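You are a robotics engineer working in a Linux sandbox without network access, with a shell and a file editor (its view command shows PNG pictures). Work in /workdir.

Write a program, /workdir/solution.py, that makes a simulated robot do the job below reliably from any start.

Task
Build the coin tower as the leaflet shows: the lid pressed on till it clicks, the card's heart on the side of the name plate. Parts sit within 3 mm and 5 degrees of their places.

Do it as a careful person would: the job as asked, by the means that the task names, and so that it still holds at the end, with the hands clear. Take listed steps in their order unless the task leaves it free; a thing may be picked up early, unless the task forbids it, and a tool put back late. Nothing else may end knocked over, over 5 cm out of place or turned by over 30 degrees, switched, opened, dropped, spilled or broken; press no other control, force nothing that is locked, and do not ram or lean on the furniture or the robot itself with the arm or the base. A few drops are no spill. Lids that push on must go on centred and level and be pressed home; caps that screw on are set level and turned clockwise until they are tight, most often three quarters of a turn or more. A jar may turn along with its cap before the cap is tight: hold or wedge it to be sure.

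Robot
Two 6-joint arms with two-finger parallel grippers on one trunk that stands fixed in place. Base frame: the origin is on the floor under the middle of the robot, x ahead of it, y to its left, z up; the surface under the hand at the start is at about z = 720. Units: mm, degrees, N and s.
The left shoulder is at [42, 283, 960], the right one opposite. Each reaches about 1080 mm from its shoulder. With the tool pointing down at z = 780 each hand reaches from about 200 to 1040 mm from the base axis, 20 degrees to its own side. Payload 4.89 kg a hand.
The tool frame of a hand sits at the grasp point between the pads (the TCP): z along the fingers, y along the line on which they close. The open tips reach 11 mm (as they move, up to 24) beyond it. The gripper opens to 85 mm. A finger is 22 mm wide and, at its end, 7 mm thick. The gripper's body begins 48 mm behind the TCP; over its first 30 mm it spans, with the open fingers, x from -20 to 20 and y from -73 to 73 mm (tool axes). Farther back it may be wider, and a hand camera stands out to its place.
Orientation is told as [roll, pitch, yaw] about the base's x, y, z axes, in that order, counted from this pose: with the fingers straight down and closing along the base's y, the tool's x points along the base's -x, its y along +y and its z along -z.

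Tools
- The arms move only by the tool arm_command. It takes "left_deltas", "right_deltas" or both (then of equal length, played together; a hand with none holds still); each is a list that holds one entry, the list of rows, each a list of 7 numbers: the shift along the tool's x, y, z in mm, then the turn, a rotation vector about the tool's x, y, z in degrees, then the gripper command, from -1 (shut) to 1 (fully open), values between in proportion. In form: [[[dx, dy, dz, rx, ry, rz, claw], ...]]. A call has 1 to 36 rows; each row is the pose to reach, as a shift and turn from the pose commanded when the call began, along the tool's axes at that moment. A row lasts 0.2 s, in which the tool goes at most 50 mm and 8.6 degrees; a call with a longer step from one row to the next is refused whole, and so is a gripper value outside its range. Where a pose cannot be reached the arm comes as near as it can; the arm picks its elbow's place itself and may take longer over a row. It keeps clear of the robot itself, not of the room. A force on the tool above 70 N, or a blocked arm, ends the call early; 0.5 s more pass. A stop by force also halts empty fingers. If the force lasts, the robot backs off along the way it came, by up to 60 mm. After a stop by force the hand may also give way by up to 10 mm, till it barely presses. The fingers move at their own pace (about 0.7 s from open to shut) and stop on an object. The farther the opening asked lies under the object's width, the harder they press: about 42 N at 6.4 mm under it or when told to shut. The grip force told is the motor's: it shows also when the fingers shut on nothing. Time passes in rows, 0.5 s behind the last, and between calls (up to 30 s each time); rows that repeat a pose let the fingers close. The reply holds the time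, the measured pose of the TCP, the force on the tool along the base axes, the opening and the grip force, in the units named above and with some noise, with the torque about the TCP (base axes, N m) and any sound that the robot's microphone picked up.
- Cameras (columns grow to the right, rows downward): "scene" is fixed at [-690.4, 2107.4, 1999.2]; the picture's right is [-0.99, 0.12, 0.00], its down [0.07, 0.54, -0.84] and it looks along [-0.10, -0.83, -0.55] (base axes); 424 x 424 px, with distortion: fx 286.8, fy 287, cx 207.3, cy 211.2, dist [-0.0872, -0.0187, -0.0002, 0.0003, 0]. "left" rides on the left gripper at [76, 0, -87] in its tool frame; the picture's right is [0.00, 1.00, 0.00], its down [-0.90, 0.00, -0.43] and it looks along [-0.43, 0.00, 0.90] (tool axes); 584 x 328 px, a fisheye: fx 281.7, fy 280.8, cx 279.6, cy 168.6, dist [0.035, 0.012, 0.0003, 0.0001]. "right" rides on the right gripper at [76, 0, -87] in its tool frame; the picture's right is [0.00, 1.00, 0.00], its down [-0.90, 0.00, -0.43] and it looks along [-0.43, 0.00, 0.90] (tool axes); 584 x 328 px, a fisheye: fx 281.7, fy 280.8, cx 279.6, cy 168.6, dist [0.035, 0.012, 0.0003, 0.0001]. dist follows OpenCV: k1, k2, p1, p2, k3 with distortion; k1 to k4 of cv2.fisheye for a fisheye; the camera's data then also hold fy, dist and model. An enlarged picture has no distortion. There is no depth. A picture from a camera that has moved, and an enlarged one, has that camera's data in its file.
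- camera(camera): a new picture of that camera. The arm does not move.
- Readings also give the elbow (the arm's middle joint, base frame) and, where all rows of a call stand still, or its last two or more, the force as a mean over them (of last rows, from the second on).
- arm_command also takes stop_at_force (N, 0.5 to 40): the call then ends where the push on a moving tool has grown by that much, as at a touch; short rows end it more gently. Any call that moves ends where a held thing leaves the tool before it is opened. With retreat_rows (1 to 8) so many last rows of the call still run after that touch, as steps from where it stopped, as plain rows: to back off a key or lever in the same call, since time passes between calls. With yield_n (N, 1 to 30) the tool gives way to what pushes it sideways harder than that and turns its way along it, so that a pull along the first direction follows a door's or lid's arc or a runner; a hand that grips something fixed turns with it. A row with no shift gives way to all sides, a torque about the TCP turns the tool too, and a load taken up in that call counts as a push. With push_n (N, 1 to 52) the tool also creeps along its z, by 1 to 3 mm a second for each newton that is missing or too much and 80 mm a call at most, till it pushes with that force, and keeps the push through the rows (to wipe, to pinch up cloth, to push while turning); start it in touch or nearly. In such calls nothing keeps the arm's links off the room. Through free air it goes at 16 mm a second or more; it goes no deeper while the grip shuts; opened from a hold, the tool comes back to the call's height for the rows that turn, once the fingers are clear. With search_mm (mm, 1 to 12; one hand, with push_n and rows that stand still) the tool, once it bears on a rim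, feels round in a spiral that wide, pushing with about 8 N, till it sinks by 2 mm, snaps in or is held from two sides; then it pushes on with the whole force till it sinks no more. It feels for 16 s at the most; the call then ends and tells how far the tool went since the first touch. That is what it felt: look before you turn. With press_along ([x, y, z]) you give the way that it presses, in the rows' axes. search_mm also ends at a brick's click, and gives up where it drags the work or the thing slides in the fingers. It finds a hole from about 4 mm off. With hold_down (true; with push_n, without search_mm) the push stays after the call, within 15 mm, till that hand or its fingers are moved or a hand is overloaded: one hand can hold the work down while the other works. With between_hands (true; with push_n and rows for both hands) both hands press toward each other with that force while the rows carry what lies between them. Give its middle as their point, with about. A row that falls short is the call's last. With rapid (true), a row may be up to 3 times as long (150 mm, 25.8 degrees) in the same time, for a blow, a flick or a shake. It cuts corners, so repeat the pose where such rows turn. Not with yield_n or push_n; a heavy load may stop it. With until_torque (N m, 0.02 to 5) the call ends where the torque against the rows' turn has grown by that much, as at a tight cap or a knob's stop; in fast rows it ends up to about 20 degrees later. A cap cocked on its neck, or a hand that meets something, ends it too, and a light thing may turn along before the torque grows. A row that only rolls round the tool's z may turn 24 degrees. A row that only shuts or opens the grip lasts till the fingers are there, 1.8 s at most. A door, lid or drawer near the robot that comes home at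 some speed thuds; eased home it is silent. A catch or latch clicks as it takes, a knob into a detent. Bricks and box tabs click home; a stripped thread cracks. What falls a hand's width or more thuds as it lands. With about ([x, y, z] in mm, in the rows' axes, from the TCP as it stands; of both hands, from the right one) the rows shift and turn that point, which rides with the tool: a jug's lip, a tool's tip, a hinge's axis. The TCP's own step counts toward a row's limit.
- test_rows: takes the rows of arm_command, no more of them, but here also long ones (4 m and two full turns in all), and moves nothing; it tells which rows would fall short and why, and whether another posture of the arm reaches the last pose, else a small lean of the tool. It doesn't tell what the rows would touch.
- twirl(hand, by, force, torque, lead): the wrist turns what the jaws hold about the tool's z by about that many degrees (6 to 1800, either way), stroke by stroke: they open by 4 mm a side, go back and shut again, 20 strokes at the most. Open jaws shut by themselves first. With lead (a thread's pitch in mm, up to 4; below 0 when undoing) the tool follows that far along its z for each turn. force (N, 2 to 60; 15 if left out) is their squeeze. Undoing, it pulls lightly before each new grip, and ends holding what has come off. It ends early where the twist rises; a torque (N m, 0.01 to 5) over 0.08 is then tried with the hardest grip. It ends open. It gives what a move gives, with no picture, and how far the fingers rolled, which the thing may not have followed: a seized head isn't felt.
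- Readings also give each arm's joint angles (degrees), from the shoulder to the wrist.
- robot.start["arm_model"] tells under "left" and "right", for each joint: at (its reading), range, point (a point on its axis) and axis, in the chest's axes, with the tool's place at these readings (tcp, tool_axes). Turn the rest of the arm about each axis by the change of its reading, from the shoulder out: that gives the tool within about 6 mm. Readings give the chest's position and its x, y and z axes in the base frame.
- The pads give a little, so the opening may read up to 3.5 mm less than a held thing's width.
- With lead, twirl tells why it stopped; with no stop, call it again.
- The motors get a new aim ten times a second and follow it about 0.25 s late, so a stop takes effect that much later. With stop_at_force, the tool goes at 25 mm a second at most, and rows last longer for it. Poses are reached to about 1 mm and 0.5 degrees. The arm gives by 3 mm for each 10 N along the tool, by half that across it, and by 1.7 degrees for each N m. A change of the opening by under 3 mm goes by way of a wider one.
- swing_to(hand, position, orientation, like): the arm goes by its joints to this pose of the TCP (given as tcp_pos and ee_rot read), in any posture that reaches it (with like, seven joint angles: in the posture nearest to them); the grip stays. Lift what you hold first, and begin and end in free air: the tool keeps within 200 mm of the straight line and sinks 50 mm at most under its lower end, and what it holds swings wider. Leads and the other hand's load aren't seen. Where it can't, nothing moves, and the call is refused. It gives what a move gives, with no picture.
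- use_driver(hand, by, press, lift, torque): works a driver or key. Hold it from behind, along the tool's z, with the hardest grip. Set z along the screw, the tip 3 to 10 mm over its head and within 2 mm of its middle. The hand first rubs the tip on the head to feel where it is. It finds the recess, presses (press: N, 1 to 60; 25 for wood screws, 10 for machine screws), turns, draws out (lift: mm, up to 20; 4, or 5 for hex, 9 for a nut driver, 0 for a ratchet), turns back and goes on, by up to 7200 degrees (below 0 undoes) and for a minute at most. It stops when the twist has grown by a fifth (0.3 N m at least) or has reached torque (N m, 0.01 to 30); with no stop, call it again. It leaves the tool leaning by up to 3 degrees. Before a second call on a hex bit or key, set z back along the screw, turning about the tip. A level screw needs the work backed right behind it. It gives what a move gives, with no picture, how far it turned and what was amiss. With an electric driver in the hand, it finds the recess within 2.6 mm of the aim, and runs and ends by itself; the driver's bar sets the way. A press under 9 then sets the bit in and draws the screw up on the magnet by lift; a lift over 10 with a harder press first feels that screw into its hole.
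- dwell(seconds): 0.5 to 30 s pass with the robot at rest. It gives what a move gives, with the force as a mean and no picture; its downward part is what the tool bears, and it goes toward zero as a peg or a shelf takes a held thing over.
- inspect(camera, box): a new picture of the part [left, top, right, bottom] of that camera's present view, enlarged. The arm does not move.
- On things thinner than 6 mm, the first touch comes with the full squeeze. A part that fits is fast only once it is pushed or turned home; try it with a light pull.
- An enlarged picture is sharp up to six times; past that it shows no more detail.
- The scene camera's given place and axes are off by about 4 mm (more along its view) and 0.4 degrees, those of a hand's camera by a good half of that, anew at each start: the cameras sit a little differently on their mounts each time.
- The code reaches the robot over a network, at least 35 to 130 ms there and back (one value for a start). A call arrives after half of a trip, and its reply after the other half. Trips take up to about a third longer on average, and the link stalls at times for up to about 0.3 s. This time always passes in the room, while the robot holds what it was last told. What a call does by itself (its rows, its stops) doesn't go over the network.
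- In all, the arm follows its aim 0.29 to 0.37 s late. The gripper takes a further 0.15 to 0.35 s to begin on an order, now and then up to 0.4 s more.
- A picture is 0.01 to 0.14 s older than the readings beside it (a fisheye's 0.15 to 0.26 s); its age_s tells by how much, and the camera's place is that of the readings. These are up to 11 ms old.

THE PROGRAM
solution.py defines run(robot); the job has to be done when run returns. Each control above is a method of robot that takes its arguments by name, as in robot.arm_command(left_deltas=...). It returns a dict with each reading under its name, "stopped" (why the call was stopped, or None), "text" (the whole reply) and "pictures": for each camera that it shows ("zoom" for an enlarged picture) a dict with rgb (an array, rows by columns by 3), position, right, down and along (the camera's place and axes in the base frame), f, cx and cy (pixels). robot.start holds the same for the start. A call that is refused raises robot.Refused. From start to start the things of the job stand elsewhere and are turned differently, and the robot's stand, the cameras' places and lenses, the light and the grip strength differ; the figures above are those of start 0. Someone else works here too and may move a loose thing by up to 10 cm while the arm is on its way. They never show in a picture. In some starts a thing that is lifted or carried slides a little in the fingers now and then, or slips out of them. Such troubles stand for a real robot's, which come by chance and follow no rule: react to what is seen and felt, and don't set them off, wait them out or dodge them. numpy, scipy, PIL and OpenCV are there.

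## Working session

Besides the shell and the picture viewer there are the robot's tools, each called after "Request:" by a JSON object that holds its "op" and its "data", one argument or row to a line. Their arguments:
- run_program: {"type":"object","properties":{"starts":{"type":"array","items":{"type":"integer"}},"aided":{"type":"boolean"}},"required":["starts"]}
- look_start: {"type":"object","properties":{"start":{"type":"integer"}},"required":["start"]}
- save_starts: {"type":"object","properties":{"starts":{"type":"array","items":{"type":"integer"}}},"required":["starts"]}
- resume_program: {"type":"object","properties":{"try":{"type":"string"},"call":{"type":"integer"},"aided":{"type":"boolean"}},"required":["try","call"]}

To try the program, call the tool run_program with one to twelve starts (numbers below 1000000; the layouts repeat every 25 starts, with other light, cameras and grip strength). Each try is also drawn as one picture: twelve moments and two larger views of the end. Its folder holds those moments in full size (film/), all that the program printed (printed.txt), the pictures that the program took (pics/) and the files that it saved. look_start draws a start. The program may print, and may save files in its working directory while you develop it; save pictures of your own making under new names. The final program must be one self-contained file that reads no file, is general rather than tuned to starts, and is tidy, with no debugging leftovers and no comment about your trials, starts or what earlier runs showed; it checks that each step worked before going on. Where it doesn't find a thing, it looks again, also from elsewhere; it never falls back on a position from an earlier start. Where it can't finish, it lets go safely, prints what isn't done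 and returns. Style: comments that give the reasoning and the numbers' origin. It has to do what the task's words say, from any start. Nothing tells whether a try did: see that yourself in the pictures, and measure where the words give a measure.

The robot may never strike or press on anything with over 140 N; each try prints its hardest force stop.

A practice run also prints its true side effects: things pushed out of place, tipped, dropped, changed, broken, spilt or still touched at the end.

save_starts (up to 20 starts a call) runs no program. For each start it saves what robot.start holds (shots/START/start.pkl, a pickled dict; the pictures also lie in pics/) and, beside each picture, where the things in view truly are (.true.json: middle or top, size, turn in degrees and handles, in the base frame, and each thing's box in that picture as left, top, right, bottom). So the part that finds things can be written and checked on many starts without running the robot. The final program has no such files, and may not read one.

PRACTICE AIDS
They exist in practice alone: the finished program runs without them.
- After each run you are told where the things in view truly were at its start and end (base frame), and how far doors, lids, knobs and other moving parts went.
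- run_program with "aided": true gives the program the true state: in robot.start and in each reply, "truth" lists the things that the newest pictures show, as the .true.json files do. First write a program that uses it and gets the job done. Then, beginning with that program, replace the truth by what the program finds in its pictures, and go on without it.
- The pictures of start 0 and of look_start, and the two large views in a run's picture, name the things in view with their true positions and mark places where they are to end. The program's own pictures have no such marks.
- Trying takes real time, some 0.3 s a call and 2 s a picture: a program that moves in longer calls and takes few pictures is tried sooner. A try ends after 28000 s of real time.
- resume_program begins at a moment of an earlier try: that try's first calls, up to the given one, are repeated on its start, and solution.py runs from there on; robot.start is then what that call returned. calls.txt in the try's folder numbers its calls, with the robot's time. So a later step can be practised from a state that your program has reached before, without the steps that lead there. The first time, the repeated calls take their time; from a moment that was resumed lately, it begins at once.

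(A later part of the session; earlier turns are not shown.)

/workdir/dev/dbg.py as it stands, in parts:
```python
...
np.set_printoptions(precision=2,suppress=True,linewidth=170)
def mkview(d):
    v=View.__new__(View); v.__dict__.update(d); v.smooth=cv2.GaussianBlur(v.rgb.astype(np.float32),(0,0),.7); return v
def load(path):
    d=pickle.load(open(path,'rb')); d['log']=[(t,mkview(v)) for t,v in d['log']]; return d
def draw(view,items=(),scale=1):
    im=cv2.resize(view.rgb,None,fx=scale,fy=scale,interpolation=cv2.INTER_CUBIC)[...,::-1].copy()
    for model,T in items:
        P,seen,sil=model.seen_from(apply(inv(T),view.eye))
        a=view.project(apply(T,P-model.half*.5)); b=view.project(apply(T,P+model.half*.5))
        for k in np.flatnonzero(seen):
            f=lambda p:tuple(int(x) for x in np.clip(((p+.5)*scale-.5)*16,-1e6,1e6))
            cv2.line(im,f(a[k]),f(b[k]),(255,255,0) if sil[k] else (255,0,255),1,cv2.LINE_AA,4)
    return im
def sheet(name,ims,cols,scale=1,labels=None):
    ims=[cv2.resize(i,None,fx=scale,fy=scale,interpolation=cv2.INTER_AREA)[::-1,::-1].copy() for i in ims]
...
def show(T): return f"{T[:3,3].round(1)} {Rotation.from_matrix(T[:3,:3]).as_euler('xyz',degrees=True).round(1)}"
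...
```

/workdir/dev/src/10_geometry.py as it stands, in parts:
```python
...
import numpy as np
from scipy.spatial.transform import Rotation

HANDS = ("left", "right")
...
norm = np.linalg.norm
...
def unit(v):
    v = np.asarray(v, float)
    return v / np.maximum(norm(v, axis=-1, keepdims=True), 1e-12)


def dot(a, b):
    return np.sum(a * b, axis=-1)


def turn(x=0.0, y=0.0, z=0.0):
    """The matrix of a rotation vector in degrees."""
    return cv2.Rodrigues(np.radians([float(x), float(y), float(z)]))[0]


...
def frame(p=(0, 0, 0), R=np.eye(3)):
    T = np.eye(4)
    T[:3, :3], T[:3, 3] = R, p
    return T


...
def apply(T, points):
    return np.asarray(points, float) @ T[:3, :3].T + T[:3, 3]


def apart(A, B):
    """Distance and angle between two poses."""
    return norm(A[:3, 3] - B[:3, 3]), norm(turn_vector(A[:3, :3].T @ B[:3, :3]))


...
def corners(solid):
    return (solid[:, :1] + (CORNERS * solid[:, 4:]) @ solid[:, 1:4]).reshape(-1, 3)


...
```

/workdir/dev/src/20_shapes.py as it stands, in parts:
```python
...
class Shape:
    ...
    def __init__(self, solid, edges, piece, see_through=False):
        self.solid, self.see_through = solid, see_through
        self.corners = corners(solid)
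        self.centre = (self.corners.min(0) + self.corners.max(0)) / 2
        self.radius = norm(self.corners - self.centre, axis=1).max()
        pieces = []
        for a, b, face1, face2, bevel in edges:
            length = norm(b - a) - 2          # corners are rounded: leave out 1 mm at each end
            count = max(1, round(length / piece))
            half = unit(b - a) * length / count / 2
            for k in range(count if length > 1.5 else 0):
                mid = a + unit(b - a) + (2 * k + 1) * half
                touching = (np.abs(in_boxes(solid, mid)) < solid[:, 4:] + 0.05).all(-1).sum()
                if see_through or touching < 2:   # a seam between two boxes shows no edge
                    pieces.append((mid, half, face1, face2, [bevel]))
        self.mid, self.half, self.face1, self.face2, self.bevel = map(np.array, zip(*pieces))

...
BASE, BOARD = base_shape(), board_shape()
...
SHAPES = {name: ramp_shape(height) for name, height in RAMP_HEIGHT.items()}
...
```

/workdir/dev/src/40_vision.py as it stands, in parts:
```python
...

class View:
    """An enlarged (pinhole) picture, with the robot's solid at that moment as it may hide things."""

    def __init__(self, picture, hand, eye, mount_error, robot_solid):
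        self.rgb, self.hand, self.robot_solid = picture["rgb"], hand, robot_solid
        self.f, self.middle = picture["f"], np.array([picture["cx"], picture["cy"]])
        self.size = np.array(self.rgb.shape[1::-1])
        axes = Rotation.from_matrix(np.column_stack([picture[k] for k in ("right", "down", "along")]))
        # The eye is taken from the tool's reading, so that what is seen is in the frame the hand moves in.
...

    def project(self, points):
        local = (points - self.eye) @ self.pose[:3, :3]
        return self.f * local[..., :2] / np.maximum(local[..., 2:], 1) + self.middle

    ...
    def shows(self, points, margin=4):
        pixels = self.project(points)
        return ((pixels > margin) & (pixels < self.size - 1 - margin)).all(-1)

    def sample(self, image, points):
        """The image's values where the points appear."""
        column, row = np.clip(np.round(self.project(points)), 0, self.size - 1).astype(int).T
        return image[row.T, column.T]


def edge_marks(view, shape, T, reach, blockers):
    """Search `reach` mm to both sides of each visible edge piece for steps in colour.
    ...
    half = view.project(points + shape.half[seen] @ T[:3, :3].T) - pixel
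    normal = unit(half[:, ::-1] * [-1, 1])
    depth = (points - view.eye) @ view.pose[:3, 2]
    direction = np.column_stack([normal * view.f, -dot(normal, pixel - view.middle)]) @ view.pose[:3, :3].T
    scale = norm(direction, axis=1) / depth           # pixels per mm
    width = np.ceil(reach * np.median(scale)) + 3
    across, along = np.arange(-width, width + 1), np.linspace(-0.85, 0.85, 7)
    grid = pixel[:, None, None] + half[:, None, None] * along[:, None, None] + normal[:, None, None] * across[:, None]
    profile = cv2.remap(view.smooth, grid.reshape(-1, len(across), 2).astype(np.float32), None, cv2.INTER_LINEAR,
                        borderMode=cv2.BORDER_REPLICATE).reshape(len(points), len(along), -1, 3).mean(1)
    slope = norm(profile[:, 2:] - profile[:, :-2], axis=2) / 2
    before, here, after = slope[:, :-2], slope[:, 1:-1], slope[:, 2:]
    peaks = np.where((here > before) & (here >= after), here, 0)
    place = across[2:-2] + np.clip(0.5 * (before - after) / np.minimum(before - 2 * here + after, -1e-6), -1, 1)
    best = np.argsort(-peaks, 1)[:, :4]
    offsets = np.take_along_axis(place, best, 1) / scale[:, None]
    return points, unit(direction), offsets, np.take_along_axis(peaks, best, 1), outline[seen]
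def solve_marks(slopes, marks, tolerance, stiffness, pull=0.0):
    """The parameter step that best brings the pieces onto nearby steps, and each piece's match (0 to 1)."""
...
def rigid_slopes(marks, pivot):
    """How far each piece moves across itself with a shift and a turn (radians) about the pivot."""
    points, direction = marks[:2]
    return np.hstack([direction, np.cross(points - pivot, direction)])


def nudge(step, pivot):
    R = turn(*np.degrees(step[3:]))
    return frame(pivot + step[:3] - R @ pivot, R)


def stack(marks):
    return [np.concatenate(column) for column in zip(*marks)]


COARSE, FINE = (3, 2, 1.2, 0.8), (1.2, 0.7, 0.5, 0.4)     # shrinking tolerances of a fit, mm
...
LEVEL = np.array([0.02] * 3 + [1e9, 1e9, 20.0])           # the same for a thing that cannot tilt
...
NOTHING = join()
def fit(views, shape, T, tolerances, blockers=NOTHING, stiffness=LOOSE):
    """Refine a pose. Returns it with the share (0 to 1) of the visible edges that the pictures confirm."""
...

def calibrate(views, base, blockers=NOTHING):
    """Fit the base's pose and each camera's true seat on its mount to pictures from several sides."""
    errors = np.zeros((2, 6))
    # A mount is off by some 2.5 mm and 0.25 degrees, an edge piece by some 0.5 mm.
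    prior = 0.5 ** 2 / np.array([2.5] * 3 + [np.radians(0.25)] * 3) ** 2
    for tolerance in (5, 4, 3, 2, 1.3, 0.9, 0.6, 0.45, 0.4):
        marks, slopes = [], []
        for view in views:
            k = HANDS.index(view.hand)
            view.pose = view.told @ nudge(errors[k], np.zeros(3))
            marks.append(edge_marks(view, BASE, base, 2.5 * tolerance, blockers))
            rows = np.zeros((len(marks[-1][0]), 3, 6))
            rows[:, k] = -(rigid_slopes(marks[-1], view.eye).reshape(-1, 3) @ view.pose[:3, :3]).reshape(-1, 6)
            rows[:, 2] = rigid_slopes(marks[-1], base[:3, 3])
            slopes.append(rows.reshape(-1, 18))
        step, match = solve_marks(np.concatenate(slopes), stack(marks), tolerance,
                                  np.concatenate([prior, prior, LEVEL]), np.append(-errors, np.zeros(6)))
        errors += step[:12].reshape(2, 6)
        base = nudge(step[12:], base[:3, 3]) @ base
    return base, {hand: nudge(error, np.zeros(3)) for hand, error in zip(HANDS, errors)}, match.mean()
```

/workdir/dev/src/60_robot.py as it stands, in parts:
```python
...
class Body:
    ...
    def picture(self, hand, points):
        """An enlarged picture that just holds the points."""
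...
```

View /workdir/pics/a.png

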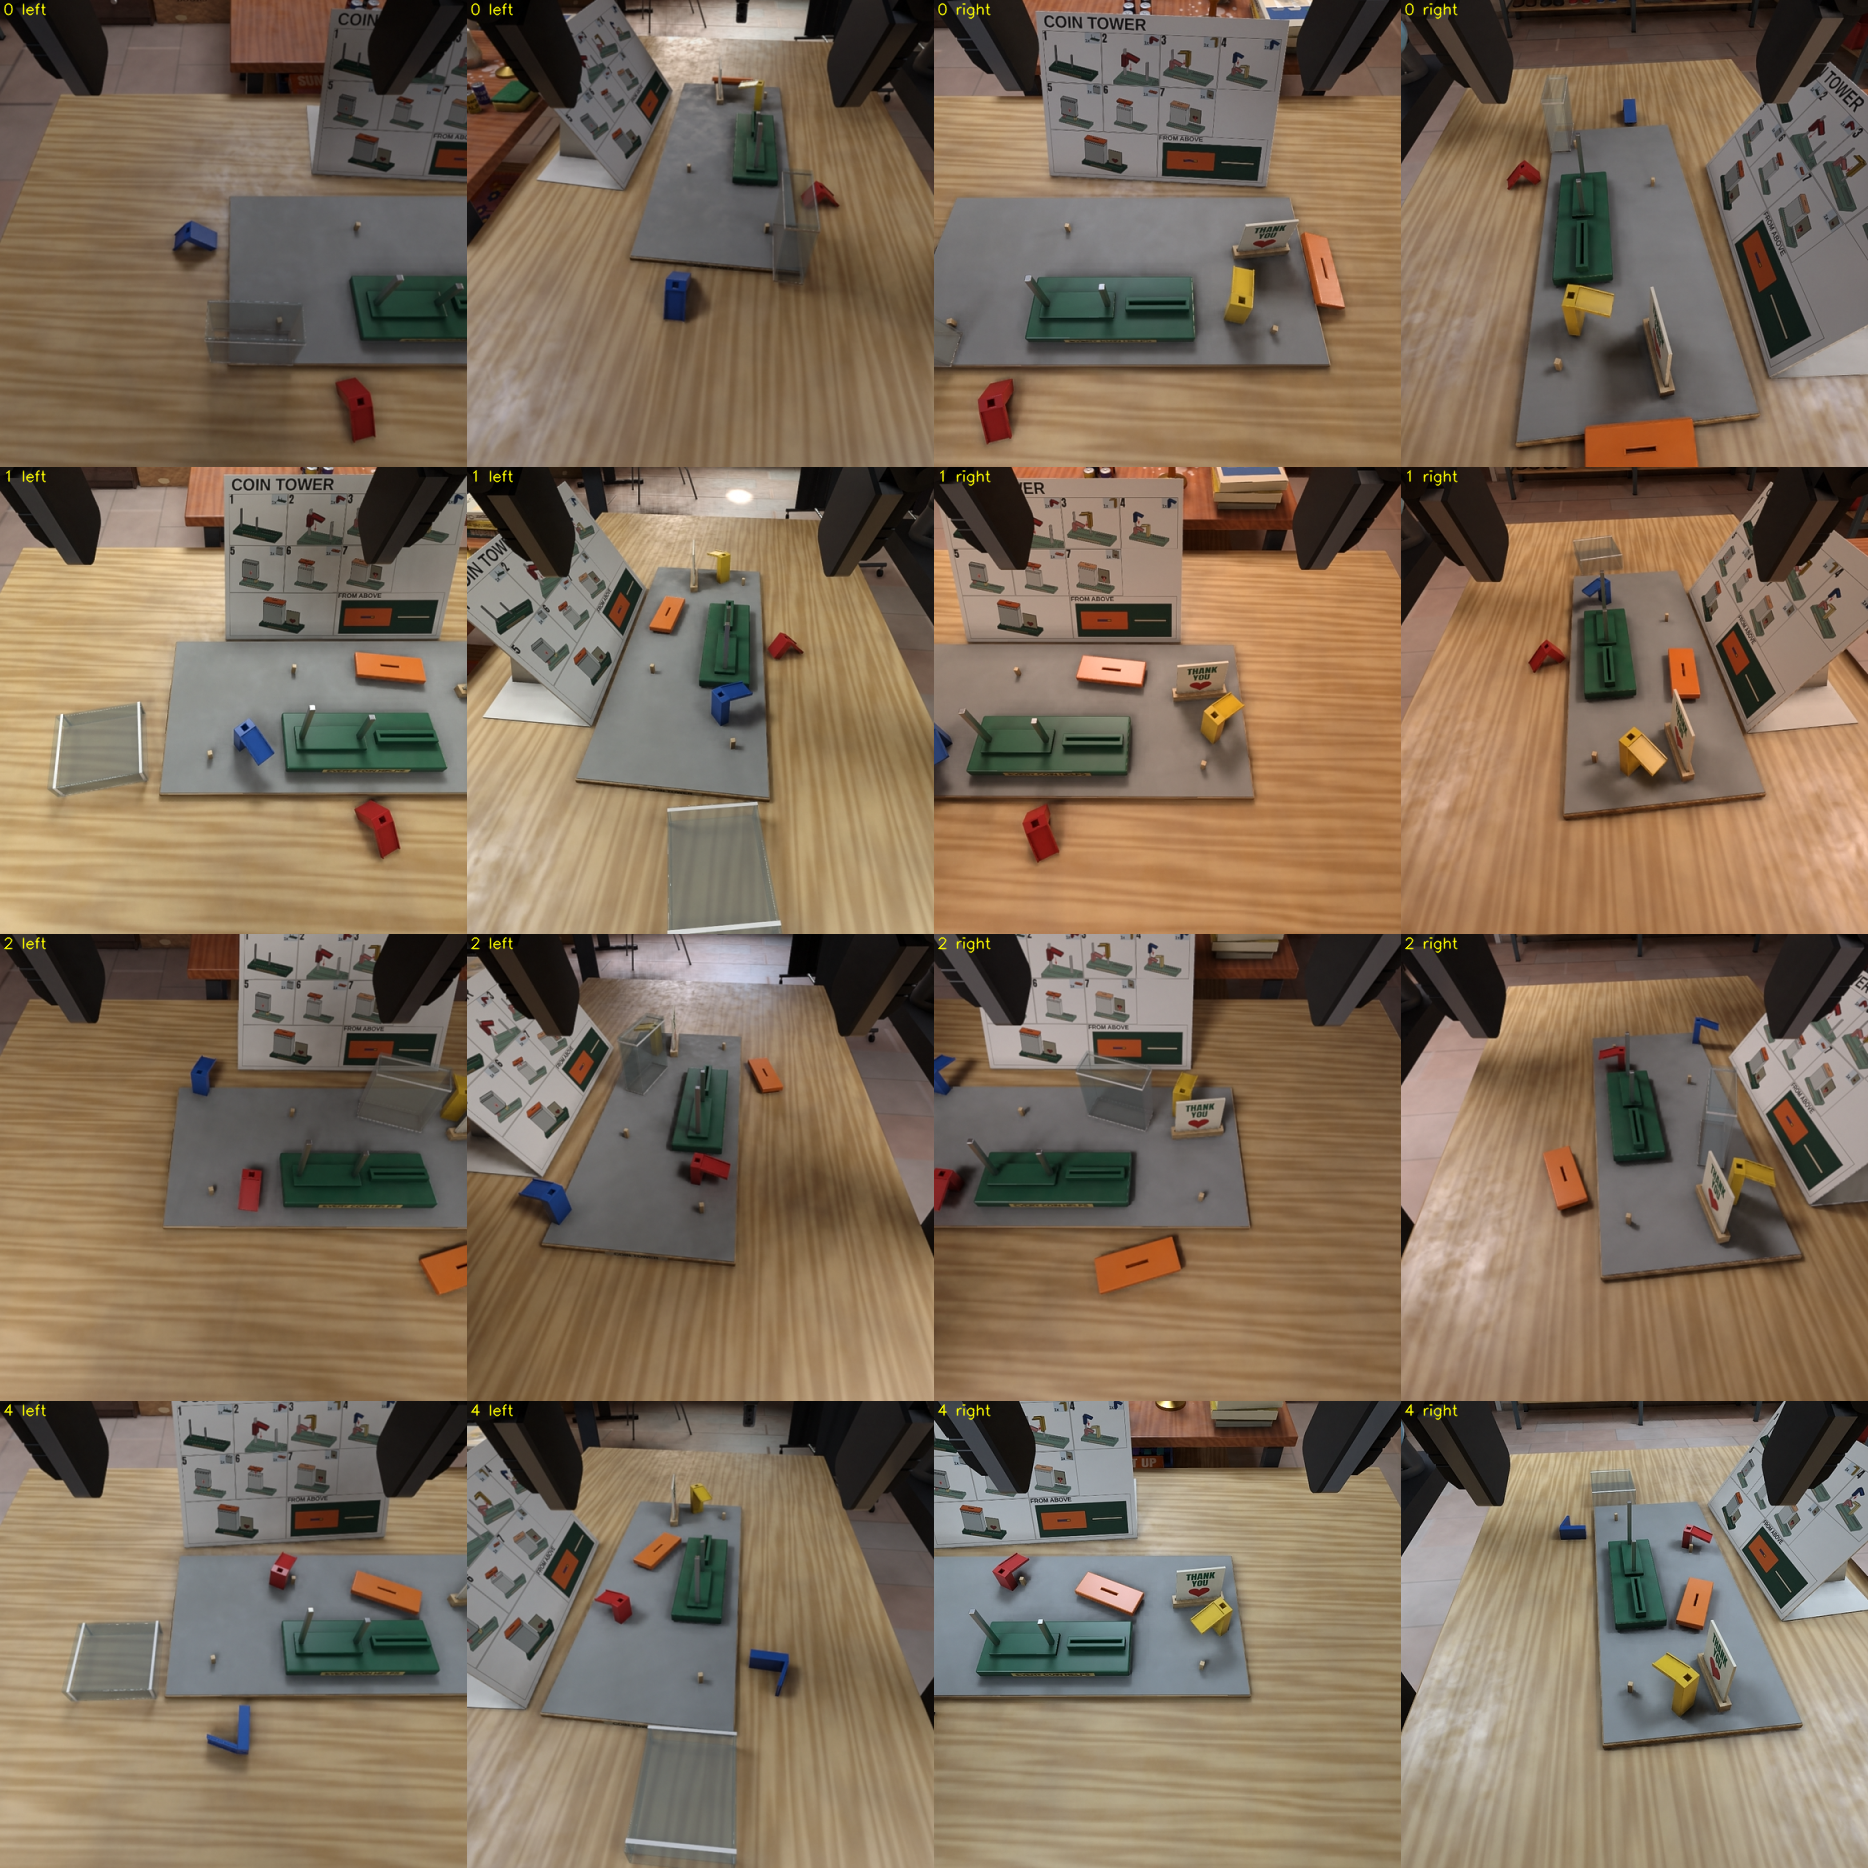

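```bash
cd /workdir && python3 - <<'E'
import re
p='dev/src/40_vision.py'; s=open(p).read()
a=s.index('class View:'); b=s.index('    def project')
s=s[:a]+'''class Camera:
    """What is known of a hand's camera: its lens, its true seat on the mount and its colour cast."""

    def __init__(self, lens):
        self.lens, self.seat, self.gains = lens, np.eye(4), np.ones(3, np.float32)


class View:
    """An enlarged (pinhole) picture, with the robot's solid at that moment as it may hide things."""

    def __init__(self, picture, camera, eye, robot_solid):
        self.camera, self.robot_solid = camera, robot_solid
        self.rgb = cv2.GaussianBlur(picture["rgb"].astype(np.float32), (0, 0), 0.7)
        self.f, self.middle = picture["f"], np.array([picture["cx"], picture["cy"]])
        self.size = np.array(self.rgb.shape[1::-1])
        axes = Rotation.from_matrix(np.column_stack([picture[k] for k in ("right", "down", "along")]))
        # The eye is taken from the tool's reading, so that what is seen is in the frame the hand moves in.
        self.told = frame(eye, axes.as_matrix())

    @property
    def pose(self):
        return self.told @ self.camera.seat

    @property
    def eye(self):
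        return self.pose[:3, 3]

'''+s[b:]
s=s.replace('view.smooth','view.rgb')
a=s.index('def calibrate')
s=s[:a]+'''def calibrate(cameras, views, base):
    """Fit the base's pose and the seats of the two cameras to pictures of the base from several sides."""
    errors = np.zeros((2, 6))
    # A seat is off by some 2.5 mm and 0.25 degrees, an edge piece by some 0.5 mm.
    prior = 0.5 ** 2 / np.array([2.5] * 3 + [np.radians(0.25)] * 3) ** 2
    for tolerance in (5, 4, 3, 2, 1.3, 0.9, 0.6, 0.45, 0.4):
        marks, slopes = [], []
        for view in views:
            marks.append(edge_marks(view, BASE, base, 2.5 * tolerance, NOTHING))
            of_seat = -rigid_slopes(marks[-1], view.eye).reshape(-1, 3) @ view.pose[:3, :3]
            rows = np.zeros((len(marks[-1][0]), 3, 6))
            rows[:, cameras.index(view.camera)] = of_seat.reshape(-1, 6)
            rows[:, 2] = rigid_slopes(marks[-1], base[:3, 3])
            slopes.append(rows.reshape(-1, 18))
        step, match = solve_marks(np.concatenate(slopes), stack(marks), tolerance,
                                  np.concatenate([prior, prior, LEVEL]), np.append(-errors, np.zeros(6)))
        errors += step[:12].reshape(2, 6)
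        base = nudge(step[12:], base[:3, 3]) @ base
        for camera, error in zip(cameras, errors):
            camera.seat = nudge(error, np.zeros(3))
    # The board round the base is neutral grey, which gives the colour casts.
    ring = apply(base, [(x, y, 0) for x in range(-200, 201, 10) for y in range(70, 190, 10)])
    for camera in cameras:
        grey = np.concatenate([v.sample(v.rgb, ring[v.shows(ring)]) for v in views if v.camera is camera]) + 1
        camera.gains = np.median(grey[:, 1:2] / grey, axis=0)
    return base, match.mean()


'''
open(p,'w').write(s)
p='dev/dbg.py'; s=open(p).read()
a=s.index('def mkview'); b=s.index('def draw')
s=s[:a]+'''def load(path):
    d=pickle.load(open(path,'rb')); cams={h:Camera(None) for h in HANDS}; out=[]
    for t,x in d['log']:
        v=View.__new__(View); x=dict(x); x.pop('pose'); v.__dict__.update(x); v.rgb=cv2.GaussianBlur(v.rgb.astype(np.float32),(0,0),.7); v.camera=cams[v.hand]; out.append((t,v))
    d['log']=out; d['cams']=list(cams.values()); return d
TN=dict(red='red coin ramp',yellow='yellow coin ramp',blue='blue coin ramp',case='clear case',lid='slotted lid',card='heart card')
STARTS=(0,1,2,3,4,7,8,9,14,15,17,18)
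def loadc(s):
    d=load(f'/workdir/runs/011_start{s}/data.pkl'); d['tag']=lambda t:[v for k,v in d['log'] if k==t]
    base=frame(np.array(d['truth']['coin tower base']['centre'])-[0,0,66],turn(z=-90))
    d['base'],d['score']=calibrate(d['cams'],d['tag']('base')+d['tag']('survey'),base); return d
'''+s[b:]
s=s.replace("cv2.resize(view.rgb,None","cv2.resize(np.clip(view.rgb*view.camera.gains,0,255).astype(np.uint8),None")
open(p,'w').write(s)
E
cat > dev/t.py <<'E'
from dbg import *
ims=[];lab=[]
for s in STARTS:
    d=loadc(s)
    print(s,show(d['base']),round(d['score'],2),[c.gains for c in d['cams']])
    row=''
    for v in d['tag']('survey'):
        h,S,V=cv2.split(cv2.cvtColor(v.rgb*v.camera.gains,cv2.COLOR_RGB2HSV))
        m=(S>.25)&(h>15)&(h<55); m[350:]=0
        row+=f' wood h{np.percentile(h[m],[3,50,97]).round()} s{np.percentile(S[m],[50,97])}'
    print(row)
    for n,lo,hi in (('red',-20,10),('lid',8,27),('yellow',40,65),('blue',-160,-120)):
        row=''
        for v in d['tag'](TN[n]):
            h,S,V=cv2.split(cv2.cvtColor(v.rgb*v.camera.gains,cv2.COLOR_RGB2HSV)); h=(h+180)%360-180
            m=(S>.3)&(h>lo)&(h<hi)&(V>25); m=cv2.erode(m.astype(np.uint8),np.ones((5,5)))>0
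            if m.any(): row+=f' {m.sum():6d} h{np.percentile(h[m],[3,50,97]).round()} s{np.percentile(S[m],[3,50,97])}'
        print('   ',n,row)
E
python3 dev/t.py
```

```text
0 [ 554.9 -110.   731.6] [  0.   0. -90.] 0.6 [array([1.  , 1.  , 0.98], dtype=float32), array([0.99, 1.  , 0.99], dtype=float32)]
 wood h[29. 33. 35.] s[0.41 0.49] wood h[29. 33. 35.] s[0.39 0.51] wood h[22. 33. 35.] s[0.44 0.6 ] wood h[22. 31. 37.] s[0.36 0.83]
    red    8232 h[0. 5. 8.] s[0.44 0.76 0.86]   9967 h[-0.  3.  5.] s[0.77 0.81 0.9 ]
    lid    4109 h[16. 21. 23.] s[0.54 0.82 0.94]  14174 h[20. 23. 24.] s[0.51 0.82 0.84]
    yellow    5812 h[42. 46. 47.] s[0.57 0.8  0.83]  23284 h[42. 44. 46.] s[0.52 0.62 0.82]
    blue   22508 h[-139. -136. -134.] s[0.49 0.73 0.82]   6278 h[-141. -140. -139.] s[0.67 0.69 0.7 ]
1 [604.8 -10.4 731.4] [  0.   0. -90.] 0.64 [array([1.01, 1.  , 1.03], dtype=float32), array([0.87, 1.  , 1.12], dtype=float32)]
 wood h[29. 34. 36.] s[0.38 0.52] wood h[30. 34. 36.] s[0.37 0.49] wood h[30. 33. 36.] s[0.41 0.52] wood h[28. 32. 35.] s[0.34 0.65]
    red    9178 h[-0.  1.  7.] s[0.76 0.78 0.83]  10901 h[0. 3. 7.] s[0.69 0.84 0.95]
    lid   27562 h[17. 23. 24.] s[0.66 0.73 0.81]  45021 h[17. 24. 25.] s[0.63 0.81 0.83]
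    yellow    8633 h[43. 45. 46.] s[0.66 0.8  0.83]  18957 h[41. 42. 47.] s[0.39 0.46 0.78]
    blue   21681 h[-140. -139. -136.] s[0.6  0.71 0.9 ]   7667 h[-140. -139. -134.] s[0.63 0.71 0.83]
2 [654.3 -10.1 731.1] [  0.    0.  -90.2] 0.59 [array([0.98, 1.  , 1.02], dtype=float32), array([0.96, 1.  , 1.01], dtype=float32)]
 wood h[32. 34. 36.] s[0.4 0.5] wood h[30. 33. 35.] s[0.44 0.53] wood h[24. 33. 35.] s[0.43 0.74] wood h[23. 32. 34.] s[0.41 0.68]
    red   21720 h[-1.  0.  5.] s[0.52 0.78 0.91]   8511 h[-1.  0.  6.] s[0.46 0.77 0.85]
    lid   20494 h[18. 21. 23.] s[0.54 0.7  0.88]  50673 h[19. 22. 25.] s[0.54 0.71 0.87]
    yellow    6422 h[43. 46. 50.] s[0.32 0.4  0.52]  21388 h[42. 44. 46.] s[0.65 0.81 0.89]
    blue   21537 h[-140. -139. -137.] s[0.71 0.76 0.88]   5992 h[-140. -138. -136.] s[0.71 0.76 0.85]
3 [555.2  90.3 731.7] [  0.   -0.  -90.1] 0.61 [array([1.  , 1.  , 0.98], dtype=float32), array([1.  , 1.  , 0.99], dtype=float32)]
 wood h[31. 34. 36.] s[0.38 0.51] wood h[31. 34. 37.] s[0.4  0.52] wood h[23. 34. 36.] s[0.43 0.72] wood h[27. 33. 35.] s[0.42 0.59]
    red   23897 h[-1.  0.  1.] s[0.61 0.78 0.86]   5967 h[-6.  1.  3.] s[0.43 0.77 0.81]
    lid   23830 h[18. 24. 25.] s[0.67 0.82 0.87]  51379 h[13. 17. 21.] s[0.31 0.41 0.9 ]
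    yellow    8969 h[43. 46. 48.] s[0.71 0.8  0.88]  11369 h[45. 47. 47.] s[0.67 0.75 0.8 ]
    blue   11595 h[-141. -140. -133.] s[0.52 0.79 0.9 ]  17920 h[-140. -138. -135.] s[0.52 0.65 0.77]
4 [654.9 -10.2 731.6] [  0.   0. -90.] 0.64 [array([1.04, 1.  , 0.96], dtype=float32), array([1.08, 1.  , 0.94], dtype=float32)]
 wood h[31. 34. 36.] s[0.38 0.47] wood h[26. 33. 35.] s[0.38 0.48] wood h[31. 33. 35.] s[0.39 0.48] wood h[29. 32. 35.] s[0.33 0.61]
    red   15250 h[-1.  0.  2.] s[0.65 0.77 0.89]   8362 h[-3. -0.  2.] s[0.42 0.72 0.92]
    lid   21199 h[18. 24. 25.] s[0.71 0.77 0.83]  33757 h[16. 22. 23.] s[0.63 0.7  0.8 ]
    yellow    7005 h[42. 46. 47.] s[0.62 0.8  0.89]  15010 h[45. 46. 47.] s[0.71 0.76 0.78]
    blue   16981 h[-142. -140. -127.] s[0.42 0.76 0.81]   9164 h[-141. -137. -127.] s[0.34 0.4  0.77]
7 [655.1 -10.3 731.5] [  0.    0.  -89.9] 0.5 [array([1.05, 1.  , 0.95], dtype=float32), array([1.02, 1.  , 0.99], dtype=float32)]
 wood h[28. 32. 34.] s[0.42 0.52] wood h[21. 33. 34.] s[0.43 0.51] wood h[28. 32. 34.] s[0.44 0.59] wood h[25. 32. 35.] s[0.45 0.59]
    red   30452 h[-1.  0.  6.] s[0.68 0.78 0.81]   4057 h[0. 1. 2.] s[0.74 0.76 0.77]
    lid   20576 h[16. 21. 22.] s[0.35 0.58 0.91]  28739 h[12. 15. 20.] s[0.35 0.44 0.85]
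    yellow    3220 h[41. 44. 46.] s[0.5  0.8  0.88]  19925 h[41. 42. 44.] s[0.53 0.59 0.78]
    blue   33742 h[-140. -137. -133.] s[0.59 0.72 0.81]   4518 h[-138. -137. -132.] s[0.34 0.38 0.51]
8 [554.9 -60.5 731.6] [  0.   0. -90.] 0.57 [array([0.99, 1.  , 0.96], dtype=float32), array([0.97, 1.  , 0.96], dtype=float32)]
 wood h[28. 33. 36.] s[0.4  0.49] wood h[28. 33. 36.] s[0.38 0.48] wood h[29. 33. 36.] s[0.43 0.53] wood h[23. 32. 36.] s[0.35 0.78]
    red   17469 h[1. 3. 5.] s[0.5  0.83 0.85]   6438 h[-0.  1.  1.] s[0.74 0.81 0.86]
    lid   23351 h[16. 20. 21.] s[0.43 0.54 0.8 ]  38421 h[19. 23. 24.] s[0.75 0.81 0.85]
    yellow     775 h[40. 42. 46.] s[0.7  0.85 0.93]  10967 h[45. 46. 46.] s[0.75 0.77 0.78]
    blue   13633 h[-139. -137. -133.] s[0.57 0.65 0.89]  10833 h[-141. -140. -138.] s[0.66 0.76 0.84]
9 [605.4 -60.2 732. ] [  0.   0. -90.] 0.54 [array([1.  , 1.  , 0.98], dtype=float32), array([0.99, 1.  , 1.  ], dtype=float32)]
 wood h[29. 34. 36.] s[0.39 0.54] wood h[30. 34. 36.] s[0.39 0.5 ] wood h[29. 34. 37.] s[0.41 0.55] wood h[28. 32. 34.] s[0.37 0.6 ]
    red   12364 h[-0.  1.  6.] s[0.63 0.81 0.88]   9242 h[-0.  0.  5.] s[0.74 0.75 0.87]
    lid   25868 h[16. 21. 22.] s[0.6  0.66 0.85]  34954 h[15. 20. 23.] s[0.35 0.62 0.84]
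    yellow    8590 h[41. 42. 47.] s[0.78 0.87 0.9 ]  21564 h[41. 44. 45.] s[0.56 0.66 0.84]
    blue   18896 h[-140. -138. -134.] s[0.36 0.74 0.82]  10917 h[-140. -138. -136.] s[0.44 0.68 0.79]
14 [655.  -60.1 732.5] [  0.   0. -90.] 0.54 [array([1.04, 1.  , 0.95], dtype=float32), array([1.02, 1.  , 0.94], dtype=float32)]
 wood h[29. 33. 35.] s[0.38 0.5 ] wood h[22. 33. 35.] s[0.39 0.48] wood h[30. 33. 35.] s[0.4  0.48] wood h[20. 33. 36.] s[0.42 0.68]
    red   17754 h[-1.  0.  2.] s[0.55 0.75 0.91]   7181 h[-1.  0.  1.] s[0.55 0.78 0.85]
    lid   17420 h[16. 19. 23.] s[0.35 0.6  0.83]  40970 h[17. 22. 23.] s[0.54 0.69 0.84]
    yellow    5297 h[41. 42. 43.] s[0.8  0.83 0.84]  25663 h[42. 44. 45.] s[0.46 0.57 0.78]
    blue   10481 h[-143. -139. -137.] s[0.46 0.69 0.88]  12589 h[-143. -141. -135.] s[0.33 0.69 0.78]
15 [554.6 -60.8 731.7] [  0.   0. -90.] 0.63 [array([1.16, 1.  , 0.88], dtype=float32), array([1.13, 1.  , 0.88], dtype=float32)]
 wood h[30. 33. 34.] s[0.37 0.46] wood h[29. 32. 34.] s[0.36 0.44] wood h[30. 33. 35.] s[0.41 0.56] wood h[27. 31. 34.] s[0.33 0.64]
    red   17590 h[-1. -0.  2.] s[0.44 0.77 0.87]   6313 h[-1. -0.  1.] s[0.43 0.77 0.92]
    lid   16204 h[18. 23. 24.] s[0.65 0.72 0.79]  40685 h[16. 23. 24.] s[0.64 0.75 0.82]
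    yellow    8406 h[41. 43. 46.] s[0.74 0.8  0.83]  14559 h[40. 42. 43.] s[0.45 0.53 0.89]
    blue   18177 h[-144. -141. -138.] s[0.6  0.71 0.91]  10047 h[-143. -142. -136.] s[0.34 0.73 0.9 ]
17 [705.5  39.7 731.8] [  0.    0.  -89.9] 0.55 [array([1.  , 1.  , 0.97], dtype=float32), array([1.  , 1.  , 0.97], dtype=float32)]
 wood h[31. 33. 36.] s[0.4  0.49] wood h[20. 33. 35.] s[0.4 0.5] wood h[30. 33. 34.] s[0.45 0.53] wood h[27. 31. 34.] s[0.39 0.51]
    red   10217 h[-2. -0.  1.] s[0.45 0.74 0.93]   6390 h[-6.  1.  4.] s[0.4  0.78 0.85]
    lid   23353 h[18. 23. 23.] s[0.62 0.71 0.85]  35062 h[16. 21. 22.] s[0.65 0.71 0.85]
    yellow    7432 h[42. 44. 46.] s[0.42 0.81 0.92]  18740 h[40. 45. 46.] s[0.75 0.77 0.85]
    blue   13369 h[-141. -138. -136.] s[0.5  0.73 0.81]   9698 h[-141. -140. -137.] s[0.38 0.69 0.78]
18 [605.2  89.3 732.3] [  0.   -0.  -89.9] 0.62 [array([1.05, 1.  , 0.95], dtype=float32), array([1.06, 1.  , 0.94], dtype=float32)]
 wood h[30. 34. 35.] s[0.37 0.5 ] wood h[25. 33. 35.] s[0.36 0.51] wood h[29. 33. 35.] s[0.39 0.51] wood h[29. 32. 34.] s[0.33 0.42]
    red   18142 h[-1.  0.  8.] s[0.68 0.75 0.89]   4612 h[0. 6. 7.] s[0.76 0.8  0.83]
    lid   34770 h[18. 25. 25.] s[0.69 0.77 0.81]  20869 h[16. 25. 26.] s[0.6  0.78 0.83]
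    yellow   13597 h[42. 44. 46.] s[0.57 0.77 0.81]  12434 h[42. 45. 46.] s[0.69 0.72 0.83]
    blue   24174 h[-142. -142. -138.] s[0.65 0.71 0.93]   7615 h[-143. -140. -137.] s[0.63 0.68 0.79]
```

```bash
cd /workdir && cat > dev/src/50_find.py <<'E'
# --------------------------------------------------------------------------
# Finding things: rough guesses from colours and outlines, for `fit` to judge.
# --------------------------------------------------------------------------

# Hues (degrees) once the colour cast is taken out; the wooden table lies between 28 and 38.
HUES = {"red": (-15, 10), "lid": (10, 27), "yellow": (39, 62), "blue": (205, 240), "base": (105, 180)}
ORIENTATIONS = Rotation.random(12000, random_state=0).as_matrix()     # some 9 degrees apart


def colour_mask(view, name):
    hue, saturation, value = cv2.split(cv2.cvtColor(view.rgb * view.camera.gains, cv2.COLOR_RGB2HSV))
    low, high = HUES[name]
    mask = ((hue - low) % 360 < high - low) & (saturation > 0.18) & (saturation * value > 12)
    return cv2.morphologyEx(mask.astype(np.uint8), cv2.MORPH_OPEN, np.ones((3, 3)))


def nearest_point(eyes, rays):
    """The point nearest to the rays, and by how much the worst of them misses it."""
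    across = np.eye(3) - rays[:, :, None] * rays[:, None]
    point = np.linalg.solve(across.sum(0) + 1e-9 * np.eye(3), (across @ eyes[:, :, None]).sum(0)[:, 0])
    return point, norm(np.cross(point - eyes, rays), axis=1).max()


def patch_groups(views, name, allowed):
    """Sets of colour patches, as (view, outline), whose lines of sight meet at an allowed point."""
    patches = []
    for view in views:
        outlines = cv2.findContours(colour_mask(view, name), cv2.RETR_EXTERNAL, cv2.CHAIN_APPROX_NONE)[0]
        patches += [(view, line[:, 0]) for line in sorted(outlines, key=cv2.contourArea)[-8:]
                    if cv2.contourArea(line) > (view.f / 80) ** 2]
    eyes = np.array([view.eye for view, _ in patches])
    rays = np.array([view.rays(line.mean(0))[0] for view, line in patches])
    groups = set()
    for pair in map(list, itertools.combinations(range(len(patches)), 2)):
        point, miss = nearest_point(eyes[pair], rays[pair])
        if miss < 15 and allowed(point):
            near = norm(np.cross(point - eyes, rays), axis=1) < 0.8 * SHAPES[name].radius
            groups |= {tuple(pair), tuple(np.flatnonzero(near))}
    return [[patches[k] for k in group] for group in sorted(groups)]


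def outline_guesses(patches, shape):
    """Poses, with their misfit, at which the shape touches the planes of sight that wrap the patches."""
    ways = np.array([turn(z=a)[:2, 0] for a in range(0, 360, 15)])
    normals, eyes = [], []
    for view in dict(patches):
        line = np.concatenate([line for owner, line in patches if owner is view])
        tips = line[np.argmax(line @ ways.T, 0)]
        planes = unit(np.cross(view.rays(tips + 20 * ways[:, ::-1] * [-1, 1]), view.rays(tips)))
        planes = planes[((tips > 1) & (tips < view.size - 2)).all(1)]     # the picture's border is no outline
        normals += list(planes)
        eyes += [view.eye] * len(planes)
    if len(normals) < 30:
        return []
    normals = np.array(normals)
    local = (normals @ ORIENTATIONS).astype(np.float32)
    extent = np.max([local @ corner for corner in shape.hull.astype(np.float32)], axis=0)
    wanted = dot(normals, np.array(eyes)) - extent
    weight = np.ones_like(wanted)
    squares = (normals[:, :, None] * normals[:, None]).reshape(-1, 9)
    for _ in range(4):
        places = np.linalg.solve((weight @ squares).reshape(-1, 3, 3), ((weight * wanted) @ normals)[..., None])[..., 0]
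        weight = 1 / (1 + ((places @ normals.T - wanted) / 2.5) ** 2)     # partly hidden outlines count less
    misfit = 1 - weight.mean(1)
    guesses = []
    for k in np.argsort(misfit)[:300]:
        if all(np.sum(ORIENTATIONS[k] * T[:3, :3]) < 2.88 for _, T in guesses):   # over 20 degrees apart
            guesses.append((misfit[k], frame(places[k], ORIENTATIONS[k])))
    return guesses[:10]


E
python3 - <<'E'
p='/workdir/dev/src/20_shapes.py'; s=open(p).read()
s=s.replace('''        self.corners = corners(solid)
        self.centre = (self.corners.min(0) + self.corners.max(0)) / 2
        self.radius = norm(self.corners - self.centre, axis=1).max()
''','''        self.hull = corners(solid)[ConvexHull(corners(solid)).vertices]
        self.centre = (self.hull.min(0) + self.hull.max(0)) / 2
        self.radius = norm(self.hull - self.centre, axis=1).max()
''')
open(p,'w').write(s)
p='/workdir/dev/src/10_geometry.py'; s=open(p).read()
s=s.replace("from scipy.spatial.transform","from scipy.spatial import ConvexHull\nfrom scipy.spatial.transform")
open(p,'w').write(s)
E
cat > dev/t.py <<'E'
from dbg import *
allowed=lambda p: 300<p[0]<1000 and abs(p[1])<600 and 705<p[2]<810
ims=[];lab=[]
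for s in STARTS[:4]:
    d=loadc(s)
    for n in ('red','yellow','blue','lid'):
        for tag in ('survey',TN[n]):
            t0=time.time(); V=d['tag'](tag); sh=SHAPES[n]
            G=patch_groups(V,n,allowed)
            g=sorted([x for grp in G for x in outline_guesses(grp,sh)],key=lambda x:x[0])[:12]
            t1=time.time()
            R=sorted([fit(V,sh,T,COARSE)+(m,k) for k,(m,T) in enumerate(g)],key=lambda x:-x[1])
            if not R: print(s,n,tag,'none'); continue
            T=R[0][0]; tr=d['truth'][TN[n]]
            oth=[r for r in R if min(apart(r[0],T)[1],apart(r[0]@frame(R=turn(z=180)),T)[1] if n=='lid' else 999)>20]
            print(s,n,tag[:6],len(G),f'{t1-t0:.1f} {time.time()-t1:.1f}s',f'sc {R[0][1]:.2f} mis {R[0][2]:.2f} k{R[0][3]} next {oth[0][1] if oth else 0:.2f}',show(T),(apply(T,sh.centre)-tr['centre']).round(1),apply(T,sh.hull)[:,2].min().round(1))
E
python3 dev/t.py
```

```text
0 red survey 7 0.5 0.2s sc 0.39 mis 0.27 k7 next 0.38 [433.9  31.2 764.4] [ 174.3   22.8 -169.1] [-5.4  1.1  3. ] 712.3
0 red red co 3 0.2 0.1s sc 0.80 mis 0.28 k2 next 0.45 [456.6  36.3 724.6] [   0.    31.7 -168.1] [-0.8 -0.1 -0.1] 720.4
0 yellow survey 9 0.6 0.2s sc 0.59 mis 0.35 k2 next 0.35 [ 545.7 -291.3  731.6] [  0.    0.  -11.4] [0.8 0.2 0.1] 731.6
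0 yellow yellow 1 0.1 0.1s sc 0.90 mis 0.37 k5 next 0.66 [ 545.9 -290.8  732.8] [  0.3   0.1 -12.1] [1.  0.2 1.3] 732.7
0 blue survey 4 0.2 0.2s sc 0.72 mis 0.34 k7 next 0.51 [669.4 225.  725.5] [ 0.1 43.4 90.3] [ 0.3  1.1 -0.2] 720.0
0 blue blue c 1 0.1 0.1s sc 0.87 mis 0.25 k0 next 0.66 [669.7 225.3 725.9] [-0.6 43.4 89.6] [0.7 1.3 0.2] 720.3
0 lid survey 11 0.7 0.2s sc 0.69 mis 0.37 k10 next 0.51 [ 617.  -433.9  726.5] [24.5  0.6 -1.3] [-0.   0.2  0.1] 718.1
0 lid slotte 4 0.2 0.1s sc 0.61 mis 0.49 k11 next 0.60 [ 610.7 -451.8  717.4] [ 16.   21.2 -53.9] [ -6.4 -18.   -9.1] 693.2
1 red survey 7 0.4 0.2s sc 0.70 mis 0.27 k2 next 0.38 [510.   -2.5 723.9] [  -0.    31.3 -155.4] [-1.1 -0.4 -0.6] 719.7
1 red red co 1 0.1 0.1s sc 0.86 mis 0.35 k7 next 0.50 [510.2  -2.2 724.9] [  -0.5   31.7 -155.7] [-1.  -0.1  0.1] 720.5
1 yellow survey 15 0.9 0.2s sc 0.71 mis 0.37 k8 next 0.40 [ 626.7 -260.7  731.5] [ -0.2  -0.1 -48.5] [ 0.8 -0.5  0.1] 731.5
1 yellow yellow 3 0.2 0.2s sc 0.90 mis 0.35 k5 next 0.49 [ 626.8 -260.1  732.1] [  0.1   0.2 -49.6] [ 0.5 -0.5  0.6] 732.1
1 blue survey 10 0.6 0.2s sc 0.69 mis 0.21 k9 next 0.44 [607.7 171.7 731.6] [  -0.2    0.  -144. ] [-0.5 -0.7 -0.4] 731.5
1 blue blue c 3 0.2 0.2s sc 0.84 mis 0.36 k10 next 0.51 [607.7 171.9 732.3] [  -0.3    0.1 -143.9] [-0.5 -0.5  0.3] 732.3
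1 lid survey 20 1.3 0.2s sc 0.75 mis 0.12 k7 next 0.53 [739.8 -90.5 731.6] [ 0.9  0.1 83. ] [-0.1 -0.5  0.1] 731.3
1 lid slotte 2 0.1 0.2s sc 0.90 mis 0.45 k4 next 0.61 [739.8 -90.2 732.4] [ -0.5   0.1 -97. ] [-0.1 -0.3  0.9] 732.2
2 red survey 15 1.0 0.2s sc 0.54 mis 0.16 k4 next 0.37 [648.  160.3 732.7] [  0.8   0.7 172.1] [-0.6 -0.3  0.9] 732.4
2 red red co 1 0.1 0.1s sc 0.82 mis 0.27 k1 next 0.54 [648.1 159.5 732.8] [  1.1   0.6 172.5] [-0.5 -1.1  1.1] 732.5
2 yellow survey 14 0.9 0.3s sc 0.49 mis 0.35 k5 next 0.33 [ 790.  -217.   732.4] [  0.8  -0.7 -17.8] [-0.2 -0.3  1.2] 732.1
2 yellow yellow 3 0.2 0.2s sc 0.71 mis 0.45 k9 next 0.44 [ 789.3 -216.9  733.1] [  1.2  -0.1 -17.9] [-0.5 -0.5  1.6] 732.8
2 blue survey 7 0.4 0.2s sc 0.61 mis 0.22 k0 next 0.27 [846.9 252.8 731.8] [ -0.1   0.2 -16.6] [ 0.6  0.3 -0.2] 731.8
2 blue blue c 1 0.1 0.2s sc 0.88 mis 0.34 k6 next 0.48 [846.8 252.1 732.3] [ -0.1   0.1 -17.2] [ 0.4 -0.6  0.3] 732.3
2 lid survey 16 1.0 0.2s sc 0.74 mis 0.37 k7 next 0.46 [ 524.6 -148.1  720.2] [  0.2   0.4 105.4] [-1.4  0.   0.7] 719.7
2 lid slotte 1 0.1 0.1s sc 0.69 mis 0.52 k7 next 0.46 [ 527.4 -152.   723.5] [  0.1   4.6 -76.7] [ 1.6 -4.7  3.9] 719.1
3 red survey 5 0.3 0.2s sc 0.61 mis 0.18 k1 next 0.37 [675.8 233.4 732.2] [-0.1 -0.2 81.1] [0.2 1.6 0.7] 732.1
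3 red red co 1 0.1 0.1s sc 0.86 mis 0.36 k7 next 0.62 [675.5 233.2 732.4] [-0.   0.1 80.8] [0.1 1.5 0.9] 732.4
3 yellow survey 5 0.3 0.2s sc 0.64 mis 0.29 k1 next 0.40 [ 599.  -218.6  732.3] [-0.1 -0.3 93.7] [0.5 0.7 0.9] 732.2
3 yellow yellow 1 0.1 0.1s sc 0.77 mis 0.40 k6 next 0.61 [ 599.3 -216.2  734.2] [-0.3 -0.  94.1] [0.4 3.3 2.7] 734.1
3 blue survey 7 0.4 0.3s sc 0.65 mis 0.23 k3 next 0.35 [ 704.2 -124.   732.4] [-0.1 -0.3 38.5] [ 0.8 -0.   0.5] 732.3
3 blue blue c 1 0.1 0.2s sc 0.87 mis 0.16 k1 next 0.45 [ 704.2 -124.5  732.4] [-0.4  0.2 39. ] [ 0.7 -0.1  0.4] 732.3
3 lid survey 17 1.0 0.2s sc 0.80 mis 0.35 k7 next 0.53 [ 434.1 -139.9  726.4] [  2.3  -6.4 -25.6] [-0.1  0.2 -0.2] 719.7
3 lid slotte 1 0.1 0.1s sc 0.82 mis 0.49 k2 next 0.48 [ 434.3 -139.9  726.7] [  2.6  -6.4 -25.8] [0.1 0.2 0.1] 719.9
```

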